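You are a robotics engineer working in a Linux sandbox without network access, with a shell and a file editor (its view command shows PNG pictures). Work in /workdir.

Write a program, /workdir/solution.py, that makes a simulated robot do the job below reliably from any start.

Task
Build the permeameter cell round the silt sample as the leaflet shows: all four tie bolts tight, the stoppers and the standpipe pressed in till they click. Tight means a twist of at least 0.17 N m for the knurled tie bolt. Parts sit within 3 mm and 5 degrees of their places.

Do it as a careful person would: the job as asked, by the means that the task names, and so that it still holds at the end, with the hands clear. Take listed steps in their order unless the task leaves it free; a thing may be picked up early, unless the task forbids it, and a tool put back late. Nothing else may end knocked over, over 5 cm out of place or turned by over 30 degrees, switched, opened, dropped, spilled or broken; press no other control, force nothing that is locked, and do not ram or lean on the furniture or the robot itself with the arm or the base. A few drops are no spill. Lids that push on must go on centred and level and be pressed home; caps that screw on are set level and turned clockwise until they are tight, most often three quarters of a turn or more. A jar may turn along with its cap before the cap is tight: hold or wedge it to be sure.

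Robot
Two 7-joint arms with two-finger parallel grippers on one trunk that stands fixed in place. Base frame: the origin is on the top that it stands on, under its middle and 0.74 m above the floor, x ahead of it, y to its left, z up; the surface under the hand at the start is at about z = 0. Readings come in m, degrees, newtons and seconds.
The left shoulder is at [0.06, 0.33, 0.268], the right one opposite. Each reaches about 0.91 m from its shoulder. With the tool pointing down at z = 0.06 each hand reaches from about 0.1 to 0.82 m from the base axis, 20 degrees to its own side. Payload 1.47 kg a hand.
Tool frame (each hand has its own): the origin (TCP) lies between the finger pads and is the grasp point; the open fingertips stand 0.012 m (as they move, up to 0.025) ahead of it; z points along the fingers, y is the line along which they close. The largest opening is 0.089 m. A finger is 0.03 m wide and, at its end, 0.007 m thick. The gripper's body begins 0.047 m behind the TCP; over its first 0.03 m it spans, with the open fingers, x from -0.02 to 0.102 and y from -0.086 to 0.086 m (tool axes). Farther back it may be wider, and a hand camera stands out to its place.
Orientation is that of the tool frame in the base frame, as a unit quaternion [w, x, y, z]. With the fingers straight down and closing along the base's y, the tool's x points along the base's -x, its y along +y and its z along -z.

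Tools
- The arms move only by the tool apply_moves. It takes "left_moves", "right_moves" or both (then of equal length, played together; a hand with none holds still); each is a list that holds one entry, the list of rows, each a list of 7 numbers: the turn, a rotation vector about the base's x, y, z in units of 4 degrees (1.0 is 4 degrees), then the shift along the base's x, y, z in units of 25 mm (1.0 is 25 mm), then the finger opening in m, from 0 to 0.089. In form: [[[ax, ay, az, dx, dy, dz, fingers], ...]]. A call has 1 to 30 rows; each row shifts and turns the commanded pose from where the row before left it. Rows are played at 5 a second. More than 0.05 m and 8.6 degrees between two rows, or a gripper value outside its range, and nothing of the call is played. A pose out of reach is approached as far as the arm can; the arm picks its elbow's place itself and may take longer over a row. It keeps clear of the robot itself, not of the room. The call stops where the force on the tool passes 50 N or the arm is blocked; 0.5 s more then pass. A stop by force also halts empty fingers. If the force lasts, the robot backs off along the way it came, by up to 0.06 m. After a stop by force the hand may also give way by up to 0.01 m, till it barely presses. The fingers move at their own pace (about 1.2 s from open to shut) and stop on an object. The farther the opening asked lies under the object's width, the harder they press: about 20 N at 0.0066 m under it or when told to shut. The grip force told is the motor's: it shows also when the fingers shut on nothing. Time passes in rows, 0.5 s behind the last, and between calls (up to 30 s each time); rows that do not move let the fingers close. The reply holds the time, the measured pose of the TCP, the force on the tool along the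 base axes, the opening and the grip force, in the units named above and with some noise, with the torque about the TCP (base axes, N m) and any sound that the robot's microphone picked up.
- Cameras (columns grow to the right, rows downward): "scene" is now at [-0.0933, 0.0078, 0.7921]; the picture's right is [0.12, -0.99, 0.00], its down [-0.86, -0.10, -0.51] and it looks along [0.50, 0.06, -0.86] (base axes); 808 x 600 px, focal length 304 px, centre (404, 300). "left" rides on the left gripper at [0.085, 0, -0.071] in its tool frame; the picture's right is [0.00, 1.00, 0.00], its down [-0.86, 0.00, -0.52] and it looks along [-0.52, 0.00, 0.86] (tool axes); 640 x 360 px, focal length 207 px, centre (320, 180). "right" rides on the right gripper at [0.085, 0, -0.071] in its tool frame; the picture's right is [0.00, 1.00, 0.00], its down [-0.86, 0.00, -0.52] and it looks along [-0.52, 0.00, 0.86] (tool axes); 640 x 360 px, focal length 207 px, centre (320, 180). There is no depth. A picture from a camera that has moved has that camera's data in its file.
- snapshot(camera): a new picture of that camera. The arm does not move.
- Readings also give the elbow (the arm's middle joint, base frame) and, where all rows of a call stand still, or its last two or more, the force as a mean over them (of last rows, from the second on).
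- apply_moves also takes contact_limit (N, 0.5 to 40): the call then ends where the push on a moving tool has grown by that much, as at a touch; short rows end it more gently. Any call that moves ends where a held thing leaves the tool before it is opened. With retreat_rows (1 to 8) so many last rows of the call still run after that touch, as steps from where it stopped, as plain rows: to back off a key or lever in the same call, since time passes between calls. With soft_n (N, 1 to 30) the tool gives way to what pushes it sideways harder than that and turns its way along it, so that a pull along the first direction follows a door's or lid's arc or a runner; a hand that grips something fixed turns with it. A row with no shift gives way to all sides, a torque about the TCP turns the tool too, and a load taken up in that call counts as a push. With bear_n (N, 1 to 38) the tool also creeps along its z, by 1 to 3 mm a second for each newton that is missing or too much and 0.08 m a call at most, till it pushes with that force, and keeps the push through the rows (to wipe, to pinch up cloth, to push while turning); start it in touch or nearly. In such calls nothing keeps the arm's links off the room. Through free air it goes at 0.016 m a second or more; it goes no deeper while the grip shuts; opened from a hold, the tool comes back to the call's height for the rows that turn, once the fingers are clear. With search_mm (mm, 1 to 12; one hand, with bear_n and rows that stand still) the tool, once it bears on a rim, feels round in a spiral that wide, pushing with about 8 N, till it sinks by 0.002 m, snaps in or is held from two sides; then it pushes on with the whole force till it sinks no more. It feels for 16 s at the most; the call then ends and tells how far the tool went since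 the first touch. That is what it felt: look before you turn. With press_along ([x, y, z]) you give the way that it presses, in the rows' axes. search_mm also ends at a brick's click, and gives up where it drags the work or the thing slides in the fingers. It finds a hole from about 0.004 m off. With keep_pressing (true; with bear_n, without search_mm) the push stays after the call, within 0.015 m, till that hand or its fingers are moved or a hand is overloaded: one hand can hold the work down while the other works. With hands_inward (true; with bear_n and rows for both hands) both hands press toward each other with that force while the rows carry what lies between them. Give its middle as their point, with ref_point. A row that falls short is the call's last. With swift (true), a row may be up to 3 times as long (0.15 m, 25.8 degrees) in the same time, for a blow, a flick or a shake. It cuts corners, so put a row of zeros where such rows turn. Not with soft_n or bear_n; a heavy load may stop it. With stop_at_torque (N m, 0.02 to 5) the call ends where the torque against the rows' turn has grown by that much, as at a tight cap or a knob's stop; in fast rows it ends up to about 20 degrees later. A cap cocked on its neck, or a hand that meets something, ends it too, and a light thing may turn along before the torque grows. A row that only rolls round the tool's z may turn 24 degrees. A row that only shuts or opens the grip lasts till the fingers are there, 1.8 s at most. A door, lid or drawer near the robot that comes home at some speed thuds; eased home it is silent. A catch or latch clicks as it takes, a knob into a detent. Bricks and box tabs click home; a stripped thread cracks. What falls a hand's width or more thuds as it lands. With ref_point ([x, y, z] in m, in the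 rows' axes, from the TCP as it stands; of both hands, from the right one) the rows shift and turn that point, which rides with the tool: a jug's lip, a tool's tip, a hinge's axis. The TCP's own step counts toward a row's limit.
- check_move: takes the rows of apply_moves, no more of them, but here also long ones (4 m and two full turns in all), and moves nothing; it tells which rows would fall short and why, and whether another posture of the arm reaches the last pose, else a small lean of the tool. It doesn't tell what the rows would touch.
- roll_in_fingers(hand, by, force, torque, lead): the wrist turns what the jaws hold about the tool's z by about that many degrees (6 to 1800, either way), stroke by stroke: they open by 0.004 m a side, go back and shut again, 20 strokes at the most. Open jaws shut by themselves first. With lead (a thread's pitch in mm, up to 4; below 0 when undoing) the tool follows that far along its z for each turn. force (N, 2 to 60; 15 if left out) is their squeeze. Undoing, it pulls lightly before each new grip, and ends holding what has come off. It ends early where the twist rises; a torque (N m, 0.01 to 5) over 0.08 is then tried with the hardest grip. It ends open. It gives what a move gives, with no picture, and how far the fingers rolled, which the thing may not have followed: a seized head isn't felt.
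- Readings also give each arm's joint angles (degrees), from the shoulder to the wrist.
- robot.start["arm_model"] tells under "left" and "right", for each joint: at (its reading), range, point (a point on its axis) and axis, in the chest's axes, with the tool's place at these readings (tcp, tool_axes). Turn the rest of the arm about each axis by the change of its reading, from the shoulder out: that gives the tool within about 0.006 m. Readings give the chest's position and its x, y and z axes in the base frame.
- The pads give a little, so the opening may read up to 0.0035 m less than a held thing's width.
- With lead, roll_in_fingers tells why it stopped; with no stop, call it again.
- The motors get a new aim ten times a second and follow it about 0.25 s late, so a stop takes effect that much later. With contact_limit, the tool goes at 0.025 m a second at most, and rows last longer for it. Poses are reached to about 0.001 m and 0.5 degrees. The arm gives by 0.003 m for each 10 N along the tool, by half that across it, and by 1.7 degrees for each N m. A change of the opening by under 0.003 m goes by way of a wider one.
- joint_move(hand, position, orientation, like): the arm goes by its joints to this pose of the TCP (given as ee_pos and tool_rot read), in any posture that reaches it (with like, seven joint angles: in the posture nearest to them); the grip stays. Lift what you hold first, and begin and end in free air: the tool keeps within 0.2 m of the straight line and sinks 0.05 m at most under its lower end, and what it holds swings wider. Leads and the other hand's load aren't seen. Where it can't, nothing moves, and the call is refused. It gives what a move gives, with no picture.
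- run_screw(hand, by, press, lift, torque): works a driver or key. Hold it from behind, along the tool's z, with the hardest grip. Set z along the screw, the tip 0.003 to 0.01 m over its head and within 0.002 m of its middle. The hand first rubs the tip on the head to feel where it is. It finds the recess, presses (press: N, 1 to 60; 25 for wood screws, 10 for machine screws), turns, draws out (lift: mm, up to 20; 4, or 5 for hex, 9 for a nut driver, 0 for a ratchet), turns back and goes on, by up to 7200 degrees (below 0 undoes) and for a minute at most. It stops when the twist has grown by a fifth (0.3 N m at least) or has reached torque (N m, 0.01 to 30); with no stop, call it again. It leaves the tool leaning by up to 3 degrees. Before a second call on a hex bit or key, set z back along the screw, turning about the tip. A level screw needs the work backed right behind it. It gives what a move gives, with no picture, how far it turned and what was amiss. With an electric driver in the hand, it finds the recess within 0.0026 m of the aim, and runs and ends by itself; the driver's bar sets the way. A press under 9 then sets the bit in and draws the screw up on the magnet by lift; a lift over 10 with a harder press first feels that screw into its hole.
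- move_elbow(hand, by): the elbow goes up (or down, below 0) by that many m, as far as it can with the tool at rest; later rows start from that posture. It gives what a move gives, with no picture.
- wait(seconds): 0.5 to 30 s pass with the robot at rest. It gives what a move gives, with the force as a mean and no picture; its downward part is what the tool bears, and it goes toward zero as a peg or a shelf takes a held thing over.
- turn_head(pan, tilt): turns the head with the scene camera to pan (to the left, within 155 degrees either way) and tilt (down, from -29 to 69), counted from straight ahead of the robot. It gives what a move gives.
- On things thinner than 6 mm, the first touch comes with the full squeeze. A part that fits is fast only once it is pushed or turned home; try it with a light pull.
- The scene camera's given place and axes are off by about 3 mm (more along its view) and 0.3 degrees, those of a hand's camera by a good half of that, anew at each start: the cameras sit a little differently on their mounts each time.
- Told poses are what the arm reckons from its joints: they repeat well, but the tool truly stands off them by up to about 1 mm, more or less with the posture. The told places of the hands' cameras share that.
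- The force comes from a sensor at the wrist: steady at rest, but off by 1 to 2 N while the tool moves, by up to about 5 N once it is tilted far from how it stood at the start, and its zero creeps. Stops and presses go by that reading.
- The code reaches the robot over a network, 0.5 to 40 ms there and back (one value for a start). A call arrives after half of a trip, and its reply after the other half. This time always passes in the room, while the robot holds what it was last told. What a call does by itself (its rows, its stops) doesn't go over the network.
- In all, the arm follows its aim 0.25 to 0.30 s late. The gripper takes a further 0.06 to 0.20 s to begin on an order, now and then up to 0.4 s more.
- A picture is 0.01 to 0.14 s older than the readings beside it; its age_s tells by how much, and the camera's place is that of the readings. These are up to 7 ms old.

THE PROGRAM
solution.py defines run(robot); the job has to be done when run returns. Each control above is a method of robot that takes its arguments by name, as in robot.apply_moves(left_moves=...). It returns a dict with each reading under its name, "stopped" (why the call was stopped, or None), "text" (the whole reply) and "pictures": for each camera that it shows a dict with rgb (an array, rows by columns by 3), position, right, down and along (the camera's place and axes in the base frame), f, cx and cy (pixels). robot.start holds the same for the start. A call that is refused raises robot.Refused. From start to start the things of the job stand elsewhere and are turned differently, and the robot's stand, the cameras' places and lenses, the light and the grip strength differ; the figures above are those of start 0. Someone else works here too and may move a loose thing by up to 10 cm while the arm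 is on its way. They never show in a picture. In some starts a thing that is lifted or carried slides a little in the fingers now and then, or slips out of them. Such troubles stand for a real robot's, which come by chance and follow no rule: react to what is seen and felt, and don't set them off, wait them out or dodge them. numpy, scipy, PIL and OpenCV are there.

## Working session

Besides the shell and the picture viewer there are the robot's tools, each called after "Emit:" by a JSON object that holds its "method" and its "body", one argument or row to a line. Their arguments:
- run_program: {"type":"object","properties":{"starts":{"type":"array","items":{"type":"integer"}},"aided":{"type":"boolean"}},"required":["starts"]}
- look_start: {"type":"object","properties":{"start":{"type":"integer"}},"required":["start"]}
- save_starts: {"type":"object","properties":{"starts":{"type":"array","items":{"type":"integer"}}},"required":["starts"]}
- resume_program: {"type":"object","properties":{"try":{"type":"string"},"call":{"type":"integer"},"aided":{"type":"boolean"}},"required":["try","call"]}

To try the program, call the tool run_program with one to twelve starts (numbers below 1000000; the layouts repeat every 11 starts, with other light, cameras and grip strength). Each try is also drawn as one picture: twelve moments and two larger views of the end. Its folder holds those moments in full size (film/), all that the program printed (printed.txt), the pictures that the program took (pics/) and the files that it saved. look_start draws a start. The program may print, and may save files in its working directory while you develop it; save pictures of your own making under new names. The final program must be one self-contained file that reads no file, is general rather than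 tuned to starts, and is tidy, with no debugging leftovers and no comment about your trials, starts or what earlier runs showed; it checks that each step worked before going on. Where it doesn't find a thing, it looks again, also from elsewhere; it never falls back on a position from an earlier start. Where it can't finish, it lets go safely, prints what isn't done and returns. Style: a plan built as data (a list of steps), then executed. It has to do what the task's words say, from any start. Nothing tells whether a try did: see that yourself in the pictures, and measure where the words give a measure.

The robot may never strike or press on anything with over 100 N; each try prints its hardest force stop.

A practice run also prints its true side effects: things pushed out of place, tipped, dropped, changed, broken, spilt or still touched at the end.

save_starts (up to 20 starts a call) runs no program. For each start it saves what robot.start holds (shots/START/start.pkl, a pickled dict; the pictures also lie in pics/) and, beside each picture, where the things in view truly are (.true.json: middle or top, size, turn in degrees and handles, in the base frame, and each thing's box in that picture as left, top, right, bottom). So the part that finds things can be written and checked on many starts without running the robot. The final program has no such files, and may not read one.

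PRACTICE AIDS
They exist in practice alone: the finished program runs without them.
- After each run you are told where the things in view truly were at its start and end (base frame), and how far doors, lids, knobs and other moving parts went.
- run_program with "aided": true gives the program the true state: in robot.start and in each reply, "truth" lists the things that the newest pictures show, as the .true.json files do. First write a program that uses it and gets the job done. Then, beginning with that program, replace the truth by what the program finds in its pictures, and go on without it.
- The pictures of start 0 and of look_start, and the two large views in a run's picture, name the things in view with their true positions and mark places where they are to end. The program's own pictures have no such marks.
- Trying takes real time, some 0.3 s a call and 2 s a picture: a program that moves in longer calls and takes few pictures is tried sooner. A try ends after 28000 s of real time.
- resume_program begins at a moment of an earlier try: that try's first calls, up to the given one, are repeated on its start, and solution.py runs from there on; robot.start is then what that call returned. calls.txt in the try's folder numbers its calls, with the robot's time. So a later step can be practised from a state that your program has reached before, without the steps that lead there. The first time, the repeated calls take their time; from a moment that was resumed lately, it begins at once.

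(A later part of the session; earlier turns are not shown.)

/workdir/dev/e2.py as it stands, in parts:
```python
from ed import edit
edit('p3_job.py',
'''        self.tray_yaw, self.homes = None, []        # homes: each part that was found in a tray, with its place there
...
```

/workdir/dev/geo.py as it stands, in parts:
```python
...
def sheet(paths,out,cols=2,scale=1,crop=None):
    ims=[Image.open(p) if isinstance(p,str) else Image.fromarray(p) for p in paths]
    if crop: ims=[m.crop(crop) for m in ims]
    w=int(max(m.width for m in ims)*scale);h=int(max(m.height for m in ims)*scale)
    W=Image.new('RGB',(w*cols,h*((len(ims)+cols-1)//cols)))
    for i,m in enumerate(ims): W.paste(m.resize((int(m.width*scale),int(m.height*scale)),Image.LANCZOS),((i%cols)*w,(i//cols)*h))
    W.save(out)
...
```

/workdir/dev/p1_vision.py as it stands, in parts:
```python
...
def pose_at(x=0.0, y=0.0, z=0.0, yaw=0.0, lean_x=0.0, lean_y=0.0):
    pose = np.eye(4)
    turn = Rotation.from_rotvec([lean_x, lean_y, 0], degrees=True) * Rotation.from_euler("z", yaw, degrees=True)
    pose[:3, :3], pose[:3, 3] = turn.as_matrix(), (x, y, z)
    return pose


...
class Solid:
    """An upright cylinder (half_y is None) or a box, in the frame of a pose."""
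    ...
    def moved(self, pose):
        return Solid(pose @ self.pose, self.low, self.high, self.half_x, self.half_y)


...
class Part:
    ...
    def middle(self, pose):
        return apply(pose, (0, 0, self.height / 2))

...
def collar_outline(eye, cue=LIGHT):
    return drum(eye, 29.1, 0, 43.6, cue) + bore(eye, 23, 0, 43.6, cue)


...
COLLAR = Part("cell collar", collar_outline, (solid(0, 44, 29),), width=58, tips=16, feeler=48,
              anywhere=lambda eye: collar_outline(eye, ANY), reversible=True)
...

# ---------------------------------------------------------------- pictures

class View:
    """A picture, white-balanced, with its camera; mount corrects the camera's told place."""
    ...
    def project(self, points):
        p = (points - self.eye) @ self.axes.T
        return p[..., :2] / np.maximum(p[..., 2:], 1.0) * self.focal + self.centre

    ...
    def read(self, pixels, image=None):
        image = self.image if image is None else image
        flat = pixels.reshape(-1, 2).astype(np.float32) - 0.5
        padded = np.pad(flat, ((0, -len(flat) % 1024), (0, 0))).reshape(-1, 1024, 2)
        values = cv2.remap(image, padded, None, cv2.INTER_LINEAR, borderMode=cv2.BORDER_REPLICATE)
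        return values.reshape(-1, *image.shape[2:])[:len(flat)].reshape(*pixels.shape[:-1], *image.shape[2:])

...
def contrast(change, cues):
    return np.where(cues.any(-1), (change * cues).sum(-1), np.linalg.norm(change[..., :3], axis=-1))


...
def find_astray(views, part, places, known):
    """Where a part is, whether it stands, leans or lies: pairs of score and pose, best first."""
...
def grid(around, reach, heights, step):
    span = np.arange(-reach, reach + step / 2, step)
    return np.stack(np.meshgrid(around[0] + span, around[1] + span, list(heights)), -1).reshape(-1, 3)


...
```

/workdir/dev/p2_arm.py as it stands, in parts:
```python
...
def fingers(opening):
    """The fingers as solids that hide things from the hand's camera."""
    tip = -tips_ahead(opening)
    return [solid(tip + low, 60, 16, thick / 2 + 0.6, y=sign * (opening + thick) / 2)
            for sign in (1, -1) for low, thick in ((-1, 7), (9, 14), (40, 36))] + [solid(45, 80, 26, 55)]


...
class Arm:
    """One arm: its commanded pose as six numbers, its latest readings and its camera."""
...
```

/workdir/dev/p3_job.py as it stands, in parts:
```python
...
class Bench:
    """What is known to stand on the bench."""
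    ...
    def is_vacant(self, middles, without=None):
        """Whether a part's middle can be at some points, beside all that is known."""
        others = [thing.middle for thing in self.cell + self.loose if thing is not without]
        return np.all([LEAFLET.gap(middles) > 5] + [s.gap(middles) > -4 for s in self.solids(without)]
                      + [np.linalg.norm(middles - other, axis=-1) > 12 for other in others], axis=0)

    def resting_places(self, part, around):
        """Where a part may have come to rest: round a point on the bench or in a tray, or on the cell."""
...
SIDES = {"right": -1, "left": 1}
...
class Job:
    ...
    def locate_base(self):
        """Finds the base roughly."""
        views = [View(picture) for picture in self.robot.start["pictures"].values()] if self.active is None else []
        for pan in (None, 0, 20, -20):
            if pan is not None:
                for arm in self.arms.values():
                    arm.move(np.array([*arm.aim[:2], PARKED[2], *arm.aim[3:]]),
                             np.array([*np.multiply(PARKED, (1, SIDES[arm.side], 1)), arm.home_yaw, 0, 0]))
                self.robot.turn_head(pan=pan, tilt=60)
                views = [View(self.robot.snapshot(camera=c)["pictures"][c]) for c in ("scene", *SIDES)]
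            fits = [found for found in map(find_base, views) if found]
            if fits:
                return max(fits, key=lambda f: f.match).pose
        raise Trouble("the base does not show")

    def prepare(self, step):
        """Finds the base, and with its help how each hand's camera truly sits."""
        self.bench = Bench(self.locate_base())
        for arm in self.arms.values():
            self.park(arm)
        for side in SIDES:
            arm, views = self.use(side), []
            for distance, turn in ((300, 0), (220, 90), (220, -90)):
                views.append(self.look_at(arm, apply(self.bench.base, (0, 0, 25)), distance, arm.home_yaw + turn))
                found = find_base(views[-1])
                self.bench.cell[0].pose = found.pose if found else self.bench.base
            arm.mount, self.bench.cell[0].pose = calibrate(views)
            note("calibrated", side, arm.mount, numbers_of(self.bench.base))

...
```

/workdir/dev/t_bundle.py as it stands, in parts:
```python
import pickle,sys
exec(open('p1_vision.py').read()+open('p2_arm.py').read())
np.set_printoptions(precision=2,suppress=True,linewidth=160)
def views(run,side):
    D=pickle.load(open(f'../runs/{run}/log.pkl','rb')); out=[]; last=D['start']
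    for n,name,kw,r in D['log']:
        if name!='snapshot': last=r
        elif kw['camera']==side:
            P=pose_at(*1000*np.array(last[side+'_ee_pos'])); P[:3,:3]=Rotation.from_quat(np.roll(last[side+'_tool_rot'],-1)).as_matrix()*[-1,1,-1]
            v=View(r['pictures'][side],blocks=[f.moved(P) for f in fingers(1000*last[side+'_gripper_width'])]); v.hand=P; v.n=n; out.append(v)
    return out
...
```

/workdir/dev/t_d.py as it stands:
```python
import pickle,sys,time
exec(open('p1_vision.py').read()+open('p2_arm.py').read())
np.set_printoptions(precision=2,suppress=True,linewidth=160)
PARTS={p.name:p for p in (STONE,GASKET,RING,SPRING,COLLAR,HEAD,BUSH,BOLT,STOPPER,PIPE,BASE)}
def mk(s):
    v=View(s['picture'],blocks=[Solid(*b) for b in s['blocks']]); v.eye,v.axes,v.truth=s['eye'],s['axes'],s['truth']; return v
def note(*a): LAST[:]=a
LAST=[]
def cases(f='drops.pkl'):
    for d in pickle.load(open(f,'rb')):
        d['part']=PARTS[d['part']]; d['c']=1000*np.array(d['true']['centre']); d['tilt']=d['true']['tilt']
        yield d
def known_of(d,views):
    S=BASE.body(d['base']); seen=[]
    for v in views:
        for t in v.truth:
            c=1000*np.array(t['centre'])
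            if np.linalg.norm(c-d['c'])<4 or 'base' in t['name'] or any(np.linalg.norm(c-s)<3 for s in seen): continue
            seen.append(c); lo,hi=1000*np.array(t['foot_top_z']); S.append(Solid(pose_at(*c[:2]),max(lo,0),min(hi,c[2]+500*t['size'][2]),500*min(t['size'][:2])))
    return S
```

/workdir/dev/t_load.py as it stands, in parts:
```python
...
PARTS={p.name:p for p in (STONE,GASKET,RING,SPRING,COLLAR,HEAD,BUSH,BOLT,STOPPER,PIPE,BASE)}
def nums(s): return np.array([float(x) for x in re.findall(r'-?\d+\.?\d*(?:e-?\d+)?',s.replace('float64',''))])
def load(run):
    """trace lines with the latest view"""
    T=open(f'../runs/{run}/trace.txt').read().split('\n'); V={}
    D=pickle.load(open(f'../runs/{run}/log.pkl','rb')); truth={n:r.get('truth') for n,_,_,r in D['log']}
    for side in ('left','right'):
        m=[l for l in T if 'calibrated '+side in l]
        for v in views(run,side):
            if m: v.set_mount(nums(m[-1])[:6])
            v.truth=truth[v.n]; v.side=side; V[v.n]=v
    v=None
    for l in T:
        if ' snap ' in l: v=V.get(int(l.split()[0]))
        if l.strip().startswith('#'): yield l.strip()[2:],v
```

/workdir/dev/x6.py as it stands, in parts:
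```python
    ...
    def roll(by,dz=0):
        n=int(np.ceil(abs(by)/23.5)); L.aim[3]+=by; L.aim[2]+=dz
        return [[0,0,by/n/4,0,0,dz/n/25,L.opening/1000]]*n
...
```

```bash
cd /workdir/runs; cat > ../dev/brief.sh <<'E'
grep -E "STEP|PIN|TROUBLE|set right|look for|joint|leant|placed|probed|FORCED" $1/trace.txt | sed -e 's/np.float64//g; s/np.float32//g; s/array//g; s/  */ /g' | cut -c1-${2:-210}
E
sh ../dev/brief.sh 021_start38 | sed -n '1,200p' | awk '/STEP put on the collar/{c++} c<3' | cut -c1-200; grep -c leant 021*/trace.txt
```

```text
 # STEP find the base
11 t35 l joint {'position': [0.48068, 0.49799207250234173, 0.33025600000000005], 'orientation': [0.0, 1.0, -6.123233995736766e-17, -0.0], 'like': [-21.768535077336935, -5.070830923342259, 0.0, 105.7, 
 # STEP find the parts
 # STEP lay the lower stone
 # FORCED DROP porous stone 5
 # TROUBLE forced drop
 # STEP lay the lower stone
43 t108 r joint {'position': [0.52252, 0.07646, 0.24512], 'orientation': [0.0, 1.0, 2.83276944882399e-16, 0.0], 'like': [-41.30882582397557, 27.224402951128052, 0.0, 74.4, 0.0, 74.12920406220825, -41.
 # look for porous stone [536.07 50.93] [((0.79), ([541.89, 34.25, 18.26]), 22), ((0.79), ([541.81, 34.49, 17.3 ]), 11), ((0.79), ([541.82, 34.29, 18.19]), 19), ((0.78), ([541.96, 34.33, 18.22]), 10)]
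 # PIN True [541.16 34.36 16.05] 18 true (([541., 35., 16.]), 17)
 # set right [577.24 -27.45] 0.0 [ 571.97 -29.99 36.24 -172.5 0. 0. ] 0.025
 # PIN True [578.82 -28.91 10.5 ] 0 true (([579., -28., 11.]), 0)
 # placed porous stone [-0.13 0.11 0. 0. ] 0.83 1.0
 # STEP put on the lower gasket
 # FORCED DROP rubber gasket 8
 # TROUBLE forced drop
 # STEP put on the lower gasket
 # look for rubber gasket [486.37 57.49] [((0.86), ([486.7 , 54.06, 9.44]), 18), ((0.86), ([486.54, 53.97, 9.22]), 16), ((0.86), ([486.58, 53.95, 9.32]), 17), ((0.86), ([486.62, 53.94, 9.51]), 17)]
 # PIN True [485.8 53.79 9.48] 16 true (([486., 54., 10.]), 16)
 # set right [577.24 -27.45] 0.0 [ 581.16 -47.95 43.97 -172.5 0. 0. ] 0.025
 # PIN True [578.98 -24.99 6.5 ] 0 true (([579., -24., 7.]), 0)
 # placed rubber gasket [-0.22 -0.71 -0.01 0. ] 0.8 0.86
 # probed rubber gasket True -0.3
 # STEP stand the sample ring
 # placed sample ring [-0.09 0.89 0.01 0. ] 0.76 1.0
 # STEP lay the upper stone
 # FORCED DROP porous stone 6
 # TROUBLE forced drop
 # STEP lay the upper stone
 # look for porous stone [530.32 6.61] [((0.85), ([536.41, -5.88, 13.12]), 14), ((0.84), ([536.47, -5.91, 13.62]), 1), ((0.84), ([537.06, -6.35, 14.23]), 30), ((0.84), ([536.36, -6. , 12.84]), 12)]
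 # PIN True [535.65 -6.09 10.5 ] 0 true (([536., -6., 11.]), 0)
 # placed porous stone [-0.7 0.09 0. 0. ] 0.49 1.0
 # STEP put on the upper gasket
 # FORCED DROP rubber gasket 6
 # TROUBLE forced drop
 # STEP put on the upper gasket
 # look for rubber gasket [486.71 -23.61] [((0.77), ([488.68, -38.86, 12.03]), 15), ((0.76), ([488.68, -38.86, 12.03]), 15), ((0.75), ([488.68, -38.85, 12.04]), 15), ((0.52), ([489.75, -38.07, 22.43])
 # PIN True [488.09 -38.92 12.71] 14 true (([488., -38., 13.]), 14)
 # set right [417.5 -29.78] 0.0 [ 420.9 -52.12 40.7 -172.5 0. 0. ] 0.025
 # PIN True [418.01 -28.26 6.5 ] 0 true (([418., -28., 7.]), 0)
 # placed rubber gasket [ 0.21 0.43 -0.01 0. ] 0.76 0.87
 # probed rubber gasket True -0.2
 # STEP stand the spring
 # FORCED DROP cell spring 6
 # TROUBLE forced drop
 # STEP stand the spring
 # look for cell spring [445.51 10.24] [((0.73), ([444.86, 12.83, 20.92]), 3), ((0.66), ([440.32, 13.49, 22.33]), 26), ((0.64), ([442.05, 17.01, 22.18]), 29), ((0.63), ([442.18, 14.84, 18.51]), 84)]
 # PIN True [444.45 12.83 21. ] 0 true (([445., 14., 21.]), 0)
 # placed cell spring [-1.11 0.8 -0. 0. ] 0.82 1.0
 # STEP put on the collar
 # FORCED DROP cell collar 8
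 # TROUBLE forced drop
 # STEP put on the collar
 # look for cell collar [420.94 67.26] [((0.5), ([280.83, 180.14, 42.06]), 71), ((0.39), ([453.3 , 236.94, 34.92]), 45), ((0.39), ([468.89, 192.79, 59.79]), 47), ((0.35), ([457.22, 179.72, 52.12]), 30
 # PIN False [280.83 180.14 42.06] 71 true (([407., 69., 32.]), 24)
 # PIN False [453.3 236.94 34.92] 45 true (([407., 69., 32.]), 24)
 # PIN False [468.89 192.79 59.79] 47 true (([407., 69., 32.]), 24)
335 t679 r joint {'position': [0.44024521436787467, 0.15937006499922662, 0.24480000000000002], 'orientation': [0.0, 1.0, 2.83276944882399e-16, 0.0], 'like': [-52.152452017584224, 27.688346629043444, 0
 # look for cell collar [ 470. -112.72] [((0.44), ([492.78, 62.18, 24.17]), 45), ((0.39), ([417.02, 49.58, 40.84]), 63), ((0.38), ([ 290.89, -141.95, 30. ]), 51), ((0.37), ([401.47, 49.58, 39.15]), 62
351 t724 r joint {'position': [0.479808, -0.1626426312608361, 0.33013600000000004], 'orientation': [0.0, 1.0, 2.83276944882399e-16, 0.0], 'like': [-21.73480514027695, -18.209254335945285, 0.0, 102.6, 
 # PIN False [492.78 62.18 24.17] 45 true (([407., 69., 32.]), 24)
359 t742 r joint {'position': [0.49395207665599633, 0.06740409176499676, 0.24512], 'orientation': [0.0, 1.0, 2.83276944882399e-16, 0.0], 'like': [-42.48279027864977, 19.047056947318822, 0.0, 83.2, 0.0
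 # PIN False [417.02 49.58 40.84] 63 true (([407., 69., 32.]), 24)
 # PIN False [ 290.89 -141.95 30. ] 51 true (([407., 69., 32.]), 24)
 # look for cell collar [470. 447.28] [((0.6), ([302.37, 409.57, 50.21]), 61), ((0.48), ([488.71, 281.28, 36.08]), 67), ((0.47), ([433.45, 276.96, 29. ]), 65), ((0.46), ([474.29, 282.11, 38.5 ]), 67)]
 # PIN False [302.37 409.57 50.21] 61 true (([407., 69., 32.]), 24)
 # PIN False [488.71 281.28 36.08] 67 true (([407., 69., 32.]), 24)
 # PIN False [433.45 276.96 29. ] 65 true (([407., 69., 32.]), 24)
 # look for cell collar [470. 57.28] [((0.41), ([464.43, 186.18, 63.1 ]), 44), ((0.37), ([457.15, 186.9 , 54.13]), 40), ((0.37), ([466.51, 203.15, 47.48]), 48), ((0.36), ([448.82, 228.03, 36.33]), 45)
 # PIN False [457.15 186.9 54.13] 40 true (([407., 69., 32.]), 24)
 # PIN False [466.51 203.15 47.48] 48 true (([407., 69., 32.]), 24)
 # PIN False [448.82 228.03 36.33] 45 true (([407., 69., 32.]), 24)
 # look for cell collar [470. 277.28] [((0.43), ([463.67, 152.49, 71.32]), 41), ((0.37), ([470.75, 160.2 , 28.81]), 3), ((0.35), ([460.83, 146.66, 49.39]), 17), ((0.34), ([453.09, 132.64, 38.94]), 60)
 # PIN False [460.83 146.66 49.39] 17 true (([407., 69., 32.]), 24)
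 # PIN False [453.09 132.64 38.94] 60 true (([407., 69., 32.]), 24)
 # PIN False [477.23 134.67 38.14] 35 true (([407., 69., 32.]), 24)
 # look for cell collar [ 600. -112.72] [((0.47), ([652.64, -29.7 , 35.64]), 81), ((0.47), ([652.11, -51.01, 27.73]), 83), ((0.46), ([651.84, -89.64, 36.32]), 83), ((0.46), ([652.48, -14.82, 32.06]), 
 # PIN False [652.64 -29.7 35.64] 81 true (([407., 69., 32.]), 24)
 # PIN False [652.11 -51.01 27.73] 83 true (([407., 69., 32.]), 24)
 # PIN False [651.84 -89.64 36.32] 83 true (([407., 69., 32.]), 24)
 # look for cell collar [600. 447.28] [((0.52), ([551.96, 418.61, 40.83]), 72), ((0.47), ([551.85, 427.83, 40.34]), 72), ((0.47), ([551.88, 398.34, 38.21]), 72), ((0.45), ([442.83, 279.5 , 33.57]), 67
 # PIN False [551.96 418.61 40.83] 72 true (([407., 69., 32.]), 24)
 # PIN False [551.88 398.34 38.21] 72 true (([407., 69., 32.]), 24)
 # PIN False [442.83 279.5 33.57] 67 true (([407., 69., 32.]), 24)
 # look for cell collar [ 470. -222.72] [((0.4), ([ 338.36, -181.39, 25.37]), 87), ((0.39), ([ 346.02, -182.21, 27.27]), 89), ((0.39), ([643.87, -54.96, 19.07]), 86), ((0.38), ([ 366.61, -182.14, 29.5
 # PIN False [ 338.36 -181.39 25.37] 87 true (([407., 69., 32.]), 24)
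 # PIN False [643.87 -54.96 19.07] 86 true (([407., 69., 32.]), 24)
 # PIN False [ 366.61 -182.14 29.59] 89 true (([407., 69., 32.]), 24)
 # look for cell collar [470. 557.28] [((0.46), ([549.94, 412.9 , 25.78]), 65), ((0.41), ([328.34, 490.45, 34.51]), 90), ((0.39), ([331.39, 520.4 , 23.58]), 86), ((0.39), ([330.75, 468.18, 32.2 ]), 82
 # PIN False [549.94 412.9 25.78] 65 true (([407., 69., 32.]), 24)
 # PIN False [328.34 490.45 34.51] 90 true (([407., 69., 32.]), 24)
 # PIN False [331.39 520.4 23.58] 86 true (([407., 69., 32.]), 24)
 # TROUBLE no cell collar is to be seen
021_start22/trace.txt:0
021_start30/trace.txt:0
021_start38/trace.txt:0
```

View /workdir/runs/021_start38/film.png

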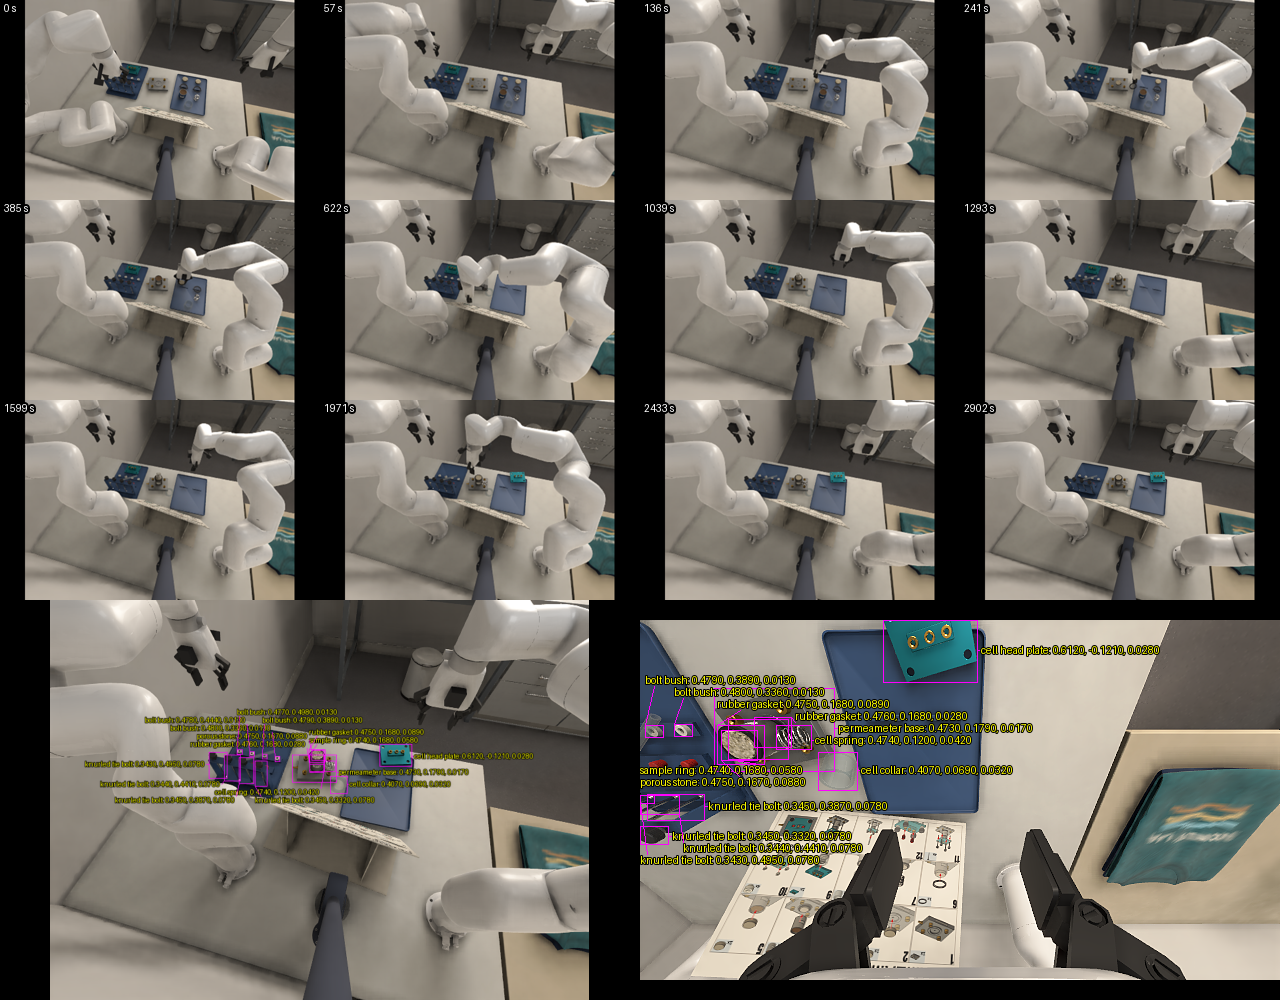

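```bash
cd /workdir/runs; sh ../dev/brief.sh 021_start38 | awk '/STEP put on the collar/{c++} c>=3' | grep -v -E "PIN False|look for|joint" | cut -c1-200; grep -E "pinned cell collar" 021_start38/trace.txt | sed -e 's/np.float64//g; s/np.float32//g; s/array//g; s/  */ /g' | awk '{print substr($0,22,50)}' | sort -r | head -8; grep -n -A14 "FORCED DROP cell collar" 021_start38/trace.txt | cut -c1-120;  cat ../dev/geo.py | head -40
```

```text
 # STEP put on the collar
 # PIN True [550.93 420.42 38.43] 75 true (([407., 69., 32.]), 24)
 # set right [ 578.64 -131.87] 65.0 [ 571.01 -133.75 44.35 187.5 8.48 -64.44] 0.025
 # TROUBLE the cell collar is not where it was
 # STEP put on the collar
 # PIN True [ 611.44 -121.93 27.97] 10 true (([ 612., -121., 28.]), 11)
 # TROUBLE no cell collar is to be seen
 # STEP put on the collar
 # PIN True [ 611.42 -121.9 27.84] 10 true (([ 612., -121., 28.]), 11)
 # TROUBLE no cell collar is to be seen
 # STEP withdraw
 [((0.6), ([267.96, 185.76, 31.36]), 82), ((0.49),
 [((0.49), ([550.93, 420.42, 38.43]), 75), ((0.47)
 [((0.48), ([472.83, 161.39, 65.48]), 18), ((0.46)
 [((0.45), ([553.75, 421.45, 35.51]), 84), ((0.38)
 [((0.45), ([469.77, 173.11, 79.81]), 52), ((0.41)
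 [((0.45), ([ 639.74, -118.47, 50.2 ]), 83), ((0.3
 [((0.44), ([469.86, 177.13, 104.49]), 28), ((0.43
 [((0.44), ([468.43, 154.22, 49.25]), 87), ((0.43)
436:   # FORCED DROP cell collar 8
437-   # TROUBLE forced drop
438-305 t600 r apply 4  [447.6, 117.0, 181.7, 187.3, -0.0, 0.1] F [-0.1, 0.4, 0.0] Tz -0.01 w 69.6 g 0.1 
439-306 t600 r apply 1  [447.6, 117.0, 181.7, 187.3, -0.0, 0.1] F [0.1, 0.6, 0.1] Tz -0.01 w 69.6 g 0.0 
440-307 t601 r apply 2  [447.4, 116.7, 202.3, 187.3, -0.0, 0.1] F [0.4, 0.7, -0.1] Tz -0.01 w 69.6 g 0.1 
441-   # STEP put on the collar
442-308 t603 r apply 7  [505.2, 101.9, 219.3, 179.9, -0.1, 0.0] F [0.1, 0.5, 0.0] Tz 0.0 w 69.6 g 0.1 
443-309 snap right pic 88
444-310 t606 r apply 9  [450.6, 2.8, 219.9, 179.9, -0.1, 0.0] F [0.2, 0.6, 0.1] Tz -0.01 w 69.6 g 0.2 
445-311 snap right pic 89
446-312 t608 r apply 9  [369.9, 62.3, 220.1, 180.0, -0.1, -0.1] F [0.1, 0.6, 0.2] Tz 0.0 w 69.6 g 0.1 
447-313 snap right pic 90
448-   # look for cell collar [420.94  67.26] [(np.float32(0.5), array([280.83, 180.14,  42.06]), 71), (np.float32(0.39)
449-314 t622 r apply 16  [282.0, 174.3, 142.6, 105.0, -0.1, 0.1] F [0.1, 0.4, 0.2] Tz 0.0 w 69.6 g 0.0 
450-315 snap right pic 91
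import json,numpy as np,cv2
from PIL import Image
class Cam:
        if isinstance(path,dict): d=path; s.rgb=d['rgb']
        else:
            d=json.load(open(path+'.json')); s.rgb=np.array(Image.open(path+'.png').convert('RGB'))
        s.d=dict(d,rgb=s.rgb)
        s.p=np.array(d['position']); s.R=np.array([d['right'],d['down'],d['along']]); s.f=d['f']; s.c=np.array([d['cx'],d['cy']])
    def ray(s,u,v): 
        r=s.R.T@np.array([(u-s.c[0])/s.f,(v-s.c[1])/s.f,1]); return r/np.linalg.norm(r)
    def onz(s,u,v,z):
        r=s.ray(u,v); return s.p+r*(z-s.p[2])/r[2]
    def proj(s,P):
        q=(np.asarray(P)-s.p)@s.R.T; return q[...,:2]/q[...,2:]*s.f+s.c
    def ortho(s,o,ex,ey,w,h,res):
        u=(np.arange(int(w/res))+.5)*res-w/2; v=(np.arange(int(h/res))+.5)*res-h/2
        P=np.array(o)+u[None,:,None]*np.array(ex)+v[:,None,None]*np.array(ey)
        uv=(s.proj(P)-0.5).astype(np.float32)
        return cv2.remap(s.rgb,uv[...,0],uv[...,1],cv2.INTER_CUBIC)
def tri(obs):
    A=np.zeros((3,3));b=np.zeros(3)
    for c,u,v in obs:
        r=c.ray(u,v);M=np.eye(3)-np.outer(r,r);A+=M;b+=M@c.p
    return np.linalg.solve(A,b)
def sheet(paths,out,cols=2,scale=1,crop=None):
    ims=[Image.open(p) if isinstance(p,str) else Image.fromarray(p) for p in paths]
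    if crop: ims=[m.crop(crop) for m in ims]
    w=int(max(m.width for m in ims)*scale);h=int(max(m.height for m in ims)*scale)
    W=Image.new('RGB',(w*cols,h*((len(ims)+cols-1)//cols)))
    for i,m in enumerate(ims): W.paste(m.resize((int(m.width*scale),int(m.height*scale)),Image.LANCZOS),((i%cols)*w,(i//cols)*h))
    W.save(out)
def grid(img,res,step=0.01,w=None,h=None,label=None):
    img=np.ascontiguousarray(img); H,W=img.shape[:2]
    for k in range(-30,31):
        x=int(round(W/2+k*step/res)); y=int(round(H/2+k*step/res))
        c=(255,255,0) if k==0 else (0,255,0)
        ov=img.copy(); cv2.line(ov,(x,0),(x,H),c,1); cv2.line(ov,(0,y),(W,y),c,1)
        img=cv2.addWeighted(ov,0.3,img,0.7,0)
    if label: cv2.putText(img,label,(5,15),0,0.5,(255,255,255),1)
```

```bash
cd /workdir/dev; cat t_bundle.py | head -20; cat > t_v.py <<'E'
import pickle,re,sys,time
exec(open('p1_vision.py').read()+open('p2_arm.py').read()+open('p3_job.py').read())
from geo import sheet
np.set_printoptions(precision=2,suppress=True,linewidth=160)
def note(*a): pass
def nums(s): return np.array([float(x) for x in re.findall(r'-?\d+\.?\d*(?:e-?\d+)?',s.replace('float64','').replace('float32',''))])
def views_of(run):
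    T=open(f'../runs/{run}/trace.txt').read().split('\n'); D=pickle.load(open(f'../runs/{run}/log.pkl','rb')); V={}; last={}
    M={s:nums([l for l in T if 'calibrated '+s in l][-1]) for s in SIDES}
    for n,name,kw,r in D['log']:
        if name=='snapshot' and kw['camera'] in SIDES:
            s=kw['camera']; V[n]=(r['pictures'][s],M[s][:6],last,s,r.get('truth'))
        elif name!='snapshot': last=r
    def view(n):
        p,m,r,s,t=V[n]; a=Arm.__new__(Arm); a.reply,a.side=r,s
        v=View(p,m,[f.moved(a.pose) for f in fingers(a.width)]); v.truth=t; v.hand=a.pose; return v
    return view,sorted(V),pose_at(*M['left'][6:10])
def crop(v,c,half=60,z=4):
    u,w=v.project(np.array(c,float)); im=np.asarray(v.picture['rgb'])
    return cv2.resize(cv2.getRectSubPix(im,(2*half,2*half),(float(u),float(w))),None,fx=z,fy=z,interpolation=cv2.INTER_CUBIC)
E
python3 - <<'E'
from t_v import *
view,ns,base=views_of('021_start38')
print([n for n in ns if 305<n<375])
sheet([crop(view(n),(407,69,32)) for n in (309,311,313,361,363,365)],'../pics/c.png',cols=3)
E
```

```text
import pickle,sys
exec(open('p1_vision.py').read()+open('p2_arm.py').read())
np.set_printoptions(precision=2,suppress=True,linewidth=160)
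def views(run,side):
    D=pickle.load(open(f'../runs/{run}/log.pkl','rb')); out=[]; last=D['start']
    for n,name,kw,r in D['log']:
        if name!='snapshot': last=r
        elif kw['camera']==side:
            P=pose_at(*1000*np.array(last[side+'_ee_pos'])); P[:3,:3]=Rotation.from_quat(np.roll(last[side+'_tool_rot'],-1)).as_matrix()*[-1,1,-1]
            v=View(r['pictures'][side],blocks=[f.moved(P) for f in fingers(1000*last[side+'_gripper_width'])]); v.hand=P; v.n=n; out.append(v)
    return out
if __name__=='__main__':
  base=pose_at(403.9,-74.8,0,85)
  for side,V,m0 in (('left',views('013_start4','left')[:3],[.13,-.75,-5.18,.31,0,0]),('right',views('013_start4','right')[:3],[.6,.7,.77,.14,0,0])):
    obs=[]
    for v in V: obs.append((v,BASE,base,[],'b'))
    if side=='left':
        W=views('014_start4','left'); head=pose_at(403.8,-75.7,130.5,85)
        obs.append((W[0],HEAD,pose_at(584.7,193.3,4,90),[],'t'))
        for i in (1,2,7,8,13,14): obs.append((W[i],BASE,base,HEAD.body(head)+HEAD.body(head@pose_at(z=14))*(i==1),'b'))
[309, 311, 313, 315, 317, 319, 322, 324, 326, 329, 331, 333, 337, 339, 341, 344, 346, 348, 353, 355, 357, 361, 363, 365, 367, 369, 371, 374]
```

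View /workdir/pics/c.png

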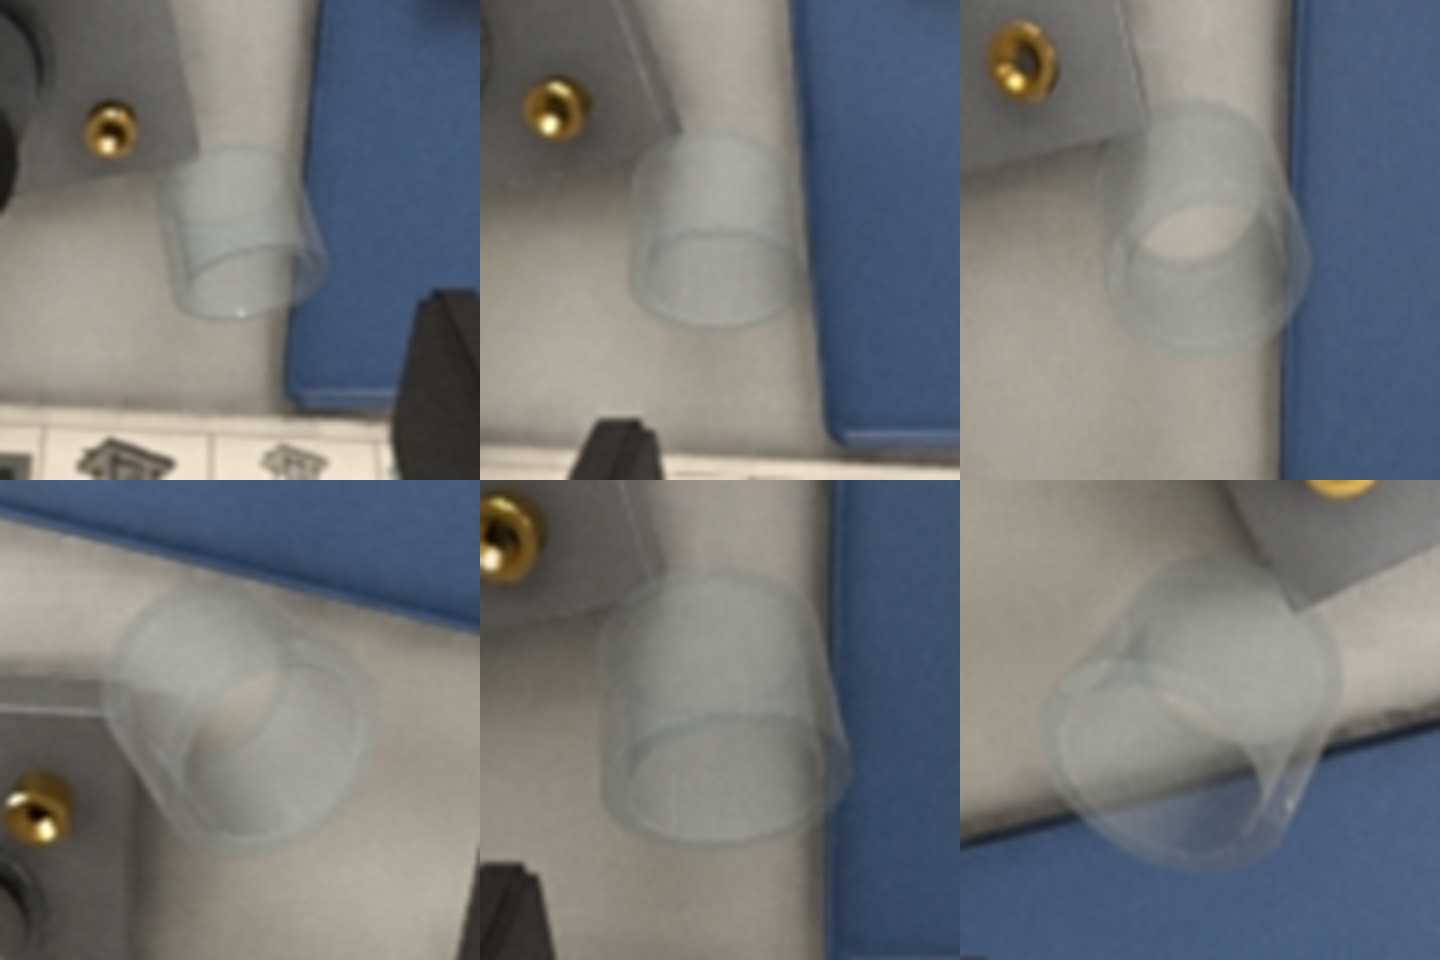

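```bash
cd /workdir/dev; cat > t_col.py <<'E'
from t_v import *
import t_d
def addcases():
    out=[]
    for d in t_d.cases():
        if 'collar' in d['part'].name:
            def mk(s):
                v=View(s['picture'],blocks=[Solid(*b) for b in s['blocks']]); v.eye,v.axes,v.truth=s['eye'],s['axes'],s['truth']; return v
            V=[mk(s) for s in d['far']]; K=[Solid(s.pose,s.low,s.high,s.half_x,s.half_y) for s in t_d.known_of(d,V)]
            out.append((d['run'][-2:],V,[mk(s) for s in d['near']],d['c'],d['mid'],K,d['base']))
    for run in ('021_start38','021_start22','021_start30'):
        view,ns,base=views_of(run); T=open(f'../runs/{run}/trace.txt').read().split('\n')
        i=[k for k,l in enumerate(T) if 'look for cell collar' in l][0]; sn=lambda L:[int(l.split()[0]) for l in L if ' snap ' in l]
        V=[view(n) for n in sn(T[:i])[-3:]]; N=[view(n) for n in (sn(T[i:])[:3] if run[-2:]!='38' else (361,363,365))]
        c=1000*np.array([t for v in V for t in v.truth if 'collar' in t['name']][0]['centre'])
        K=[Solid(s.pose,s.low,s.high,s.half_x,s.half_y) for s in t_d.known_of(dict(base=base,c=c),V)]
        out.append((run,V,N,c,nums(T[i])[:2],K,base))
    return out
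def rep(H,c,part):
    e=[np.linalg.norm(part.middle(p)-c) for _,p in H]; r=[k for k,x in enumerate(e) if x<10]; w=[k for k,x in enumerate(e) if x>=20]
    return (f"r{r[0]} {H[r[0]][0]:.2f} e{e[r[0]]:.1f}" if r else 'MISSED      ')+(f" f{H[w[0]][0]:.2f}" if w else '      ')
if __name__=='__main__':
  cue=eval(sys.argv[1]); part=replace(COLLAR,anywhere=lambda eye: collar_outline(eye,cue))
  for name,V,N,c,mid,K,base in addcases():
    b=Bench(base); b.rack=K
    H=[h for h in find_astray(V,part,b.resting_places(part,mid),K) if b.is_vacant(part.middle(h[1]))]; s=rep(H,c,part)
    if N:
        f=max(0,c[2]-22); s+=' || '+rep(find_astray(N,part,grid(c+[3,-2,0],12,np.arange(max(0,f-24),f+8,3),3),K),c,part)
    print(name,c,s,flush=True)
E
(python3 t_col.py "ANY" > o1.txt; python3 t_col.py "(-3,4,-1,0)" > o3.txt) & (python3 t_col.py "(-2,4,-2,0)" > o2.txt;  python3 t_col.py "(-3.5,5,-1.5,0)" > o4.txt); wait; paste o1.txt <(sed 's/.*\]//' o2.txt); paste <(sed 's/.*\]//' o3.txt) <(sed 's/.*\]//' o4.txt)
```

```text
30 [ 331. -184.   22.] r1 0.49 e1.5 f0.49 || r0 0.55 e1.7 f0.21	 MISSED       f0.38 || r0 0.26 e1.7 f0.21
33 [ 394. -259.   32.] r0 0.80 e0.5 f0.41 || r0 0.74 e0.9 f0.36	 r0 0.48 e0.6 f0.40 || r0 0.46 e1.1 f0.27
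35 [ 473. -114.   43.] r0 0.56 e1.6 f0.46 || r0 0.53 e1.2 f0.29	 MISSED       f0.31 || r0 0.19 e3.2 f0.19
36 [461.  70.  47.] r0 0.71 e1.5 f0.43 || r0 0.61 e0.7 f0.29	 MISSED       f0.47 || r0 0.24 e0.7 f0.21
38 [365. -37.  26.] r0 0.74 e0.8 f0.43 || r0 0.80 e1.0 f0.36	 r2 0.44 e1.3 f0.45 || r0 0.47 e2.2      
39 [ 391. -148.   26.] r0 0.79 e0.5 f0.52 || r0 0.80 e0.6 f0.26	 MISSED       f0.45 || r0 0.39 e1.0 f0.23
40 [ 328. -198.   40.] r0 0.51 e1.9 f0.50	 MISSED       f0.38
42 [ 328. -136.   28.] r3 0.38 e0.9 f0.45	 MISSED       f0.33
021_start38 [407.  69.  32.] MISSED       f0.50 || r0 0.43 e1.0      	 r4 0.37 e1.8 f0.38 || r0 0.33 e2.3      
021_start22 [ 417. -191.   30.] r0 0.53 e1.4 f0.37 || r0 0.50 e2.2 f0.24	 r1 0.33 e2.3 f0.34 || r0 0.37 e2.0 f0.22
021_start30 [ 482. -281.   33.] r0 0.61 e1.1 f0.45 || r0 0.69 e1.7 f0.27	 r0 0.52 e1.3 f0.36 || r0 0.50 e2.1 f0.28
 r0 0.47 e3.6 f0.36 || r0 0.42 e2.1 f0.27	 r0 0.48 e3.3 f0.38 || r0 0.44 e1.9 f0.29
 MISSED       f0.40 || MISSED       f0.27	 MISSED       f0.39 || MISSED       f0.27
 r0 0.36 e2.0 f0.34 || r0 0.43 e1.3      	 r0 0.37 e2.1 f0.30 || r0 0.43 e1.3      
 r0 0.44 e1.3 f0.39 || r0 0.42 e0.7 f0.22	 r0 0.44 e1.4 f0.41 || r0 0.43 e0.7 f0.24
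 MISSED       f0.37 || MISSED       f0.21	 MISSED       f0.39 || MISSED       f0.20
 MISSED       f0.53 || MISSED       f0.22	 MISSED       f0.53 || MISSED       f0.23
 r3 0.32 e5.2 f0.39	 r4 0.34 e5.5 f0.41
 r0 0.51 e1.8 f0.34	 r0 0.52 e2.1 f0.35
 r0 0.44 e1.2 f0.41 || r0 0.43 e1.0      	 r0 0.47 e1.3 f0.42 || r0 0.45 e1.0      
 r1 0.39 e1.9 f0.40 || r3 0.22 e8.5 f0.25	 r0 0.40 e2.7 f0.34 || r0 0.26 e8.1 f0.25
 MISSED       f0.40 || MISSED       f0.21	 MISSED       f0.43 || MISSED       f0.20
```

```bash
cd /workdir/dev; cat > t_col2.py <<'E'
import t_col,t_v
from t_col import *
K_,CW,LW,SUP,BL=map(float,sys.argv[1:6])
@lru_cache(12)
def edge_maps(self, cue, spread):
    soft = cv2.GaussianBlur(self.image, (0, 0), BL)
    L=soft[...,:3].mean(2,keepdims=True); soft[...,:3]=LW*L+CW*(soft[...,:3]-L)
    by_row, by_column = np.gradient(-2.5 * soft, axis=(0, 1))
    steps = [contrast(np.float32(np.cos(a)) * by_column + np.float32(np.sin(a)) * by_row, np.float32(cue)) for a in np.arange(16) * np.pi / 8]
    steps = np.maximum(steps - (not any(cue)) * SUP * np.roll(steps, 4, 0), 0)
    maps = np.array([cv2.dilate(step / (step + K_), np.ones((spread, spread))) for step in steps], np.float32)
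    maps[:, [0, -1]] = maps[:, :, [0, -1]] = 0.2
    return maps
View.edge_maps=edge_maps; part=COLLAR
for name,V,N,c,mid,K,base in addcases():
    b=Bench(base); b.rack=K
    H=[h for h in find_astray(V,part,b.resting_places(part,mid),K) if b.is_vacant(part.middle(h[1]))]; s=rep(H,c,part)
    if N:
        f=max(0,c[2]-22); s+=' || '+rep(find_astray(N,part,grid(c+[3,-2,0],12,np.arange(max(0,f-24),f+8,3),3),K),c,part)
    print(f'{s:42s}|',flush=True)
E
(python3 t_col2.py 2.5 1 1 1.5 1 > o1.txt; python3 t_col2.py 6 3 1 1.5 1 > o3.txt;  python3 t_col2.py 2.5 2.5 1 2.5 1.2 > o5.txt) & (python3 t_col2.py 2.5 1 1 2.5 1 > o2.txt;  python3 t_col2.py 2.5 2 0.7 1.5 1 > o4.txt;  python3 t_col2.py 1.5 2 1 3 1.3 > o6.txt); wait; paste o1.txt o2.txt o3.txt; echo; paste o4.txt o5.txt o6.txt
```

```text
r0 0.61 e1.5 f0.54 || r0 0.68 e1.7 f0.35  |	r0 0.48 e1.5 f0.45 || r0 0.58 e1.7 f0.28  |	r0 0.52 e1.5 f0.48 || r0 0.61 e1.7 f0.27  |
r0 0.88 e0.5 f0.46 || r0 0.81 e0.9        |	r0 0.83 e0.6 f0.37 || r0 0.75 e0.9 f0.24  |	r0 0.82 e0.5 f0.47 || r0 0.76 e0.9 f0.34  |
r0 0.66 e1.6 f0.50 || r0 0.64 e1.2        |	r0 0.54 e1.6 f0.40 || r0 0.54 e1.2 f0.27  |	r0 0.58 e1.6 f0.46 || r0 0.60 e1.2        |
r0 0.82 e1.5 f0.52 || r0 0.72 e0.7 f0.36  |	r0 0.73 e1.5 f0.48 || r0 0.62 e0.7 f0.33  |	r0 0.72 e1.5 f0.42 || r0 0.63 e0.7 f0.29  |
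r0 0.84 e0.8 f0.49 || r0 0.90 e1.0 f0.43  |	r0 0.81 e0.8 f0.43 || r0 0.87 e1.0 f0.35  |	r0 0.79 e0.8 f0.49 || r0 0.85 e1.0 f0.38  |
r0 0.87 e0.5 f0.57 || r0 0.88 e0.6 f0.35  |	r0 0.81 e0.5 f0.42 || r0 0.85 e0.6 f0.26  |	r0 0.82 e0.5 f0.53 || r0 0.84 e0.6 f0.32  |
r0 0.60 e1.9 f0.56                        |	r0 0.50 e1.8 f0.47                        |	r0 0.58 e1.9 f0.51                        |
r2 0.50 e0.9 f0.53                        |	r4 0.36 e0.9 f0.44                        |	r0 0.48 e0.9 f0.46                        |
MISSED       f0.56 || r0 0.55 e1.0 f0.27  |	MISSED       f0.40 || r0 0.41 e1.0 f0.19  |	MISSED       f0.51 || r0 0.54 e0.8        |
r0 0.63 e1.4 f0.44 || r0 0.59 e2.2        |	r0 0.43 e3.0 f0.32 || r0 0.49 e2.2 f0.23  |	r0 0.61 e1.4 f0.42 || r0 0.56 e1.7        |
r0 0.72 e1.1 f0.47 || r0 0.81 e1.7 f0.37  |	r0 0.61 e1.1 f0.41 || r0 0.71 e1.7 f0.22  |	r0 0.73 e1.1 f0.44 || r0 0.79 e1.7        |

r0 0.60 e1.5 f0.54 || r0 0.69 e1.7 f0.33  |	r0 0.48 e1.5 f0.47 || r0 0.59 e1.7 f0.25  |	r0 0.47 e1.5 f0.45 || r0 0.59 e1.7 f0.23  |
r0 0.87 e0.5 f0.50 || r0 0.81 e0.9 f0.36  |	r0 0.85 e0.6 f0.44 || r0 0.75 e0.9 f0.23  |	r0 0.81 e0.6 f0.38 || r0 0.76 e0.9 f0.19  |
r0 0.65 e1.6 f0.49 || r0 0.67 e1.2        |	r0 0.49 e1.6 f0.42 || r0 0.55 e1.2 f0.23  |	r0 0.46 e1.6 f0.40 || r0 0.51 e1.2 f0.23  |
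r0 0.79 e1.5 f0.48 || r0 0.70 e0.7 f0.35  |	r0 0.74 e1.5 f0.49 || r0 0.61 e0.7 f0.25  |	r0 0.73 e1.5 f0.50 || r0 0.60 e0.7 f0.24  |
r0 0.85 e0.8 f0.54 || r0 0.90 e1.0 f0.42  |	r0 0.82 e0.8 f0.47 || r0 0.89 e1.0 f0.38  |	r0 0.82 e0.8 f0.45 || r0 0.90 e1.0 f0.37  |
r0 0.87 e0.5 f0.56 || r0 0.88 e0.6        |	r0 0.82 e0.5 f0.40 || r0 0.87 e0.6 f0.32  |	r0 0.82 e0.5 f0.40 || r0 0.88 e0.6 f0.31  |
r0 0.64 e1.9 f0.53                        |	r0 0.53 e1.9 f0.46                        |	r0 0.48 e1.9 f0.43                        |
r0 0.55 e0.9 f0.51                        |	r3 0.41 e0.9 f0.44                        |	r3 0.37 e0.9 f0.42                        |
MISSED       f0.54 || r0 0.61 e0.8        |	MISSED       f0.45 || r0 0.46 e0.8        |	MISSED       f0.34 || r0 0.41 e1.0        |
r0 0.68 e1.4 f0.47 || r0 0.61 e1.7        |	r0 0.50 e1.4 f0.36 || r0 0.49 e2.2        |	r0 0.46 e1.4 f0.31 || r0 0.47 e2.2        |
r0 0.78 e1.1 f0.47 || r0 0.85 e1.7 f0.32  |	r0 0.70 e1.1 f0.40 || r0 0.77 e1.7        |	r0 0.63 e1.1 f0.34 || r0 0.71 e1.7 f0.18  |
```

```bash
cd /workdir/dev; cat >> t_col2.py <<'E'
E
sed -i 's/^View.edge_maps=edge_maps; part=COLLAR/View.edge_maps=edge_maps; part=COLLAR; likely_postures.__defaults__=(int(sys.argv[6]),)/; s/if N:/if 0:/; s/print(f.{s:42s}|.,flush=True)/print(f"{s:24s}|",flush=True)/' t_col2.py
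(time python3 t_col2.py 6 3 1 1.5 1 40 > o1.txt; python3 t_col2.py 6 3 0.6 1.5 1 40 > o3.txt ) & (python3 t_col2.py 6 4.5 1 1.5 1 40 > o2.txt;  python3 t_col2.py 4 3 0.6 1.2 1 40 > o4.txt); wait; paste o1.txt o2.txt o3.txt o4.txt
```

```text
r0 0.52 e1.5 f0.48      |	r0 0.54 e1.5 f0.51      |	r2 0.46 e1.5 f0.47      |	r0 0.58 e1.5 f0.54      |
r0 0.82 e0.5 f0.47      |	r0 0.84 e0.5 f0.49      |	r0 0.78 e0.6 f0.45      |	r0 0.84 e0.6 f0.52      |
r0 0.58 e1.6 f0.46      |	r0 0.61 e1.6 f0.47      |	r0 0.54 e1.6 f0.42      |	r0 0.64 e1.6 f0.50      |
r0 0.72 e1.5 f0.50      |	r0 0.74 e1.5 f0.50      |	r0 0.65 e1.5 f0.46      |	r0 0.75 e1.5 f0.48      |
r0 0.79 e0.8 f0.49      |	r0 0.82 e0.8 f0.52      |	r0 0.76 e0.8 f0.47      |	r0 0.82 e0.9 f0.55      |
r0 0.82 e0.5 f0.53      |	r0 0.84 e0.5 f0.54      |	r0 0.79 e0.5 f0.49      |	r0 0.85 e0.5 f0.56      |
r0 0.58 e1.9 f0.51      |	r0 0.63 e1.9 f0.49      |	r0 0.57 e1.9 f0.46      |	r0 0.66 e1.9 f0.53      |
r0 0.48 e0.9 f0.46      |	r0 0.54 e0.9 f0.49      |	r0 0.47 e0.9 f0.45      |	r0 0.60 e0.9 f0.51      |
r5 0.41 e6.2 f0.51      |	r0 0.59 e1.5 f0.51      |	r0 0.52 e1.5 f0.47      |	r0 0.63 e2.4 f0.54      |
r0 0.61 e1.4 f0.44      |	r0 0.68 e1.4 f0.45      |	r0 0.61 e1.4 f0.42      |	r0 0.72 e1.4 f0.48      |
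r0 0.73 e1.1 f0.44      |	r0 0.76 e1.1 f0.44      |	r0 0.71 e1.1 f0.41      |	r0 0.78 e1.1 f0.48      |
real	2m0.213s
user	1m58.772s
sys	0m0.601s
```

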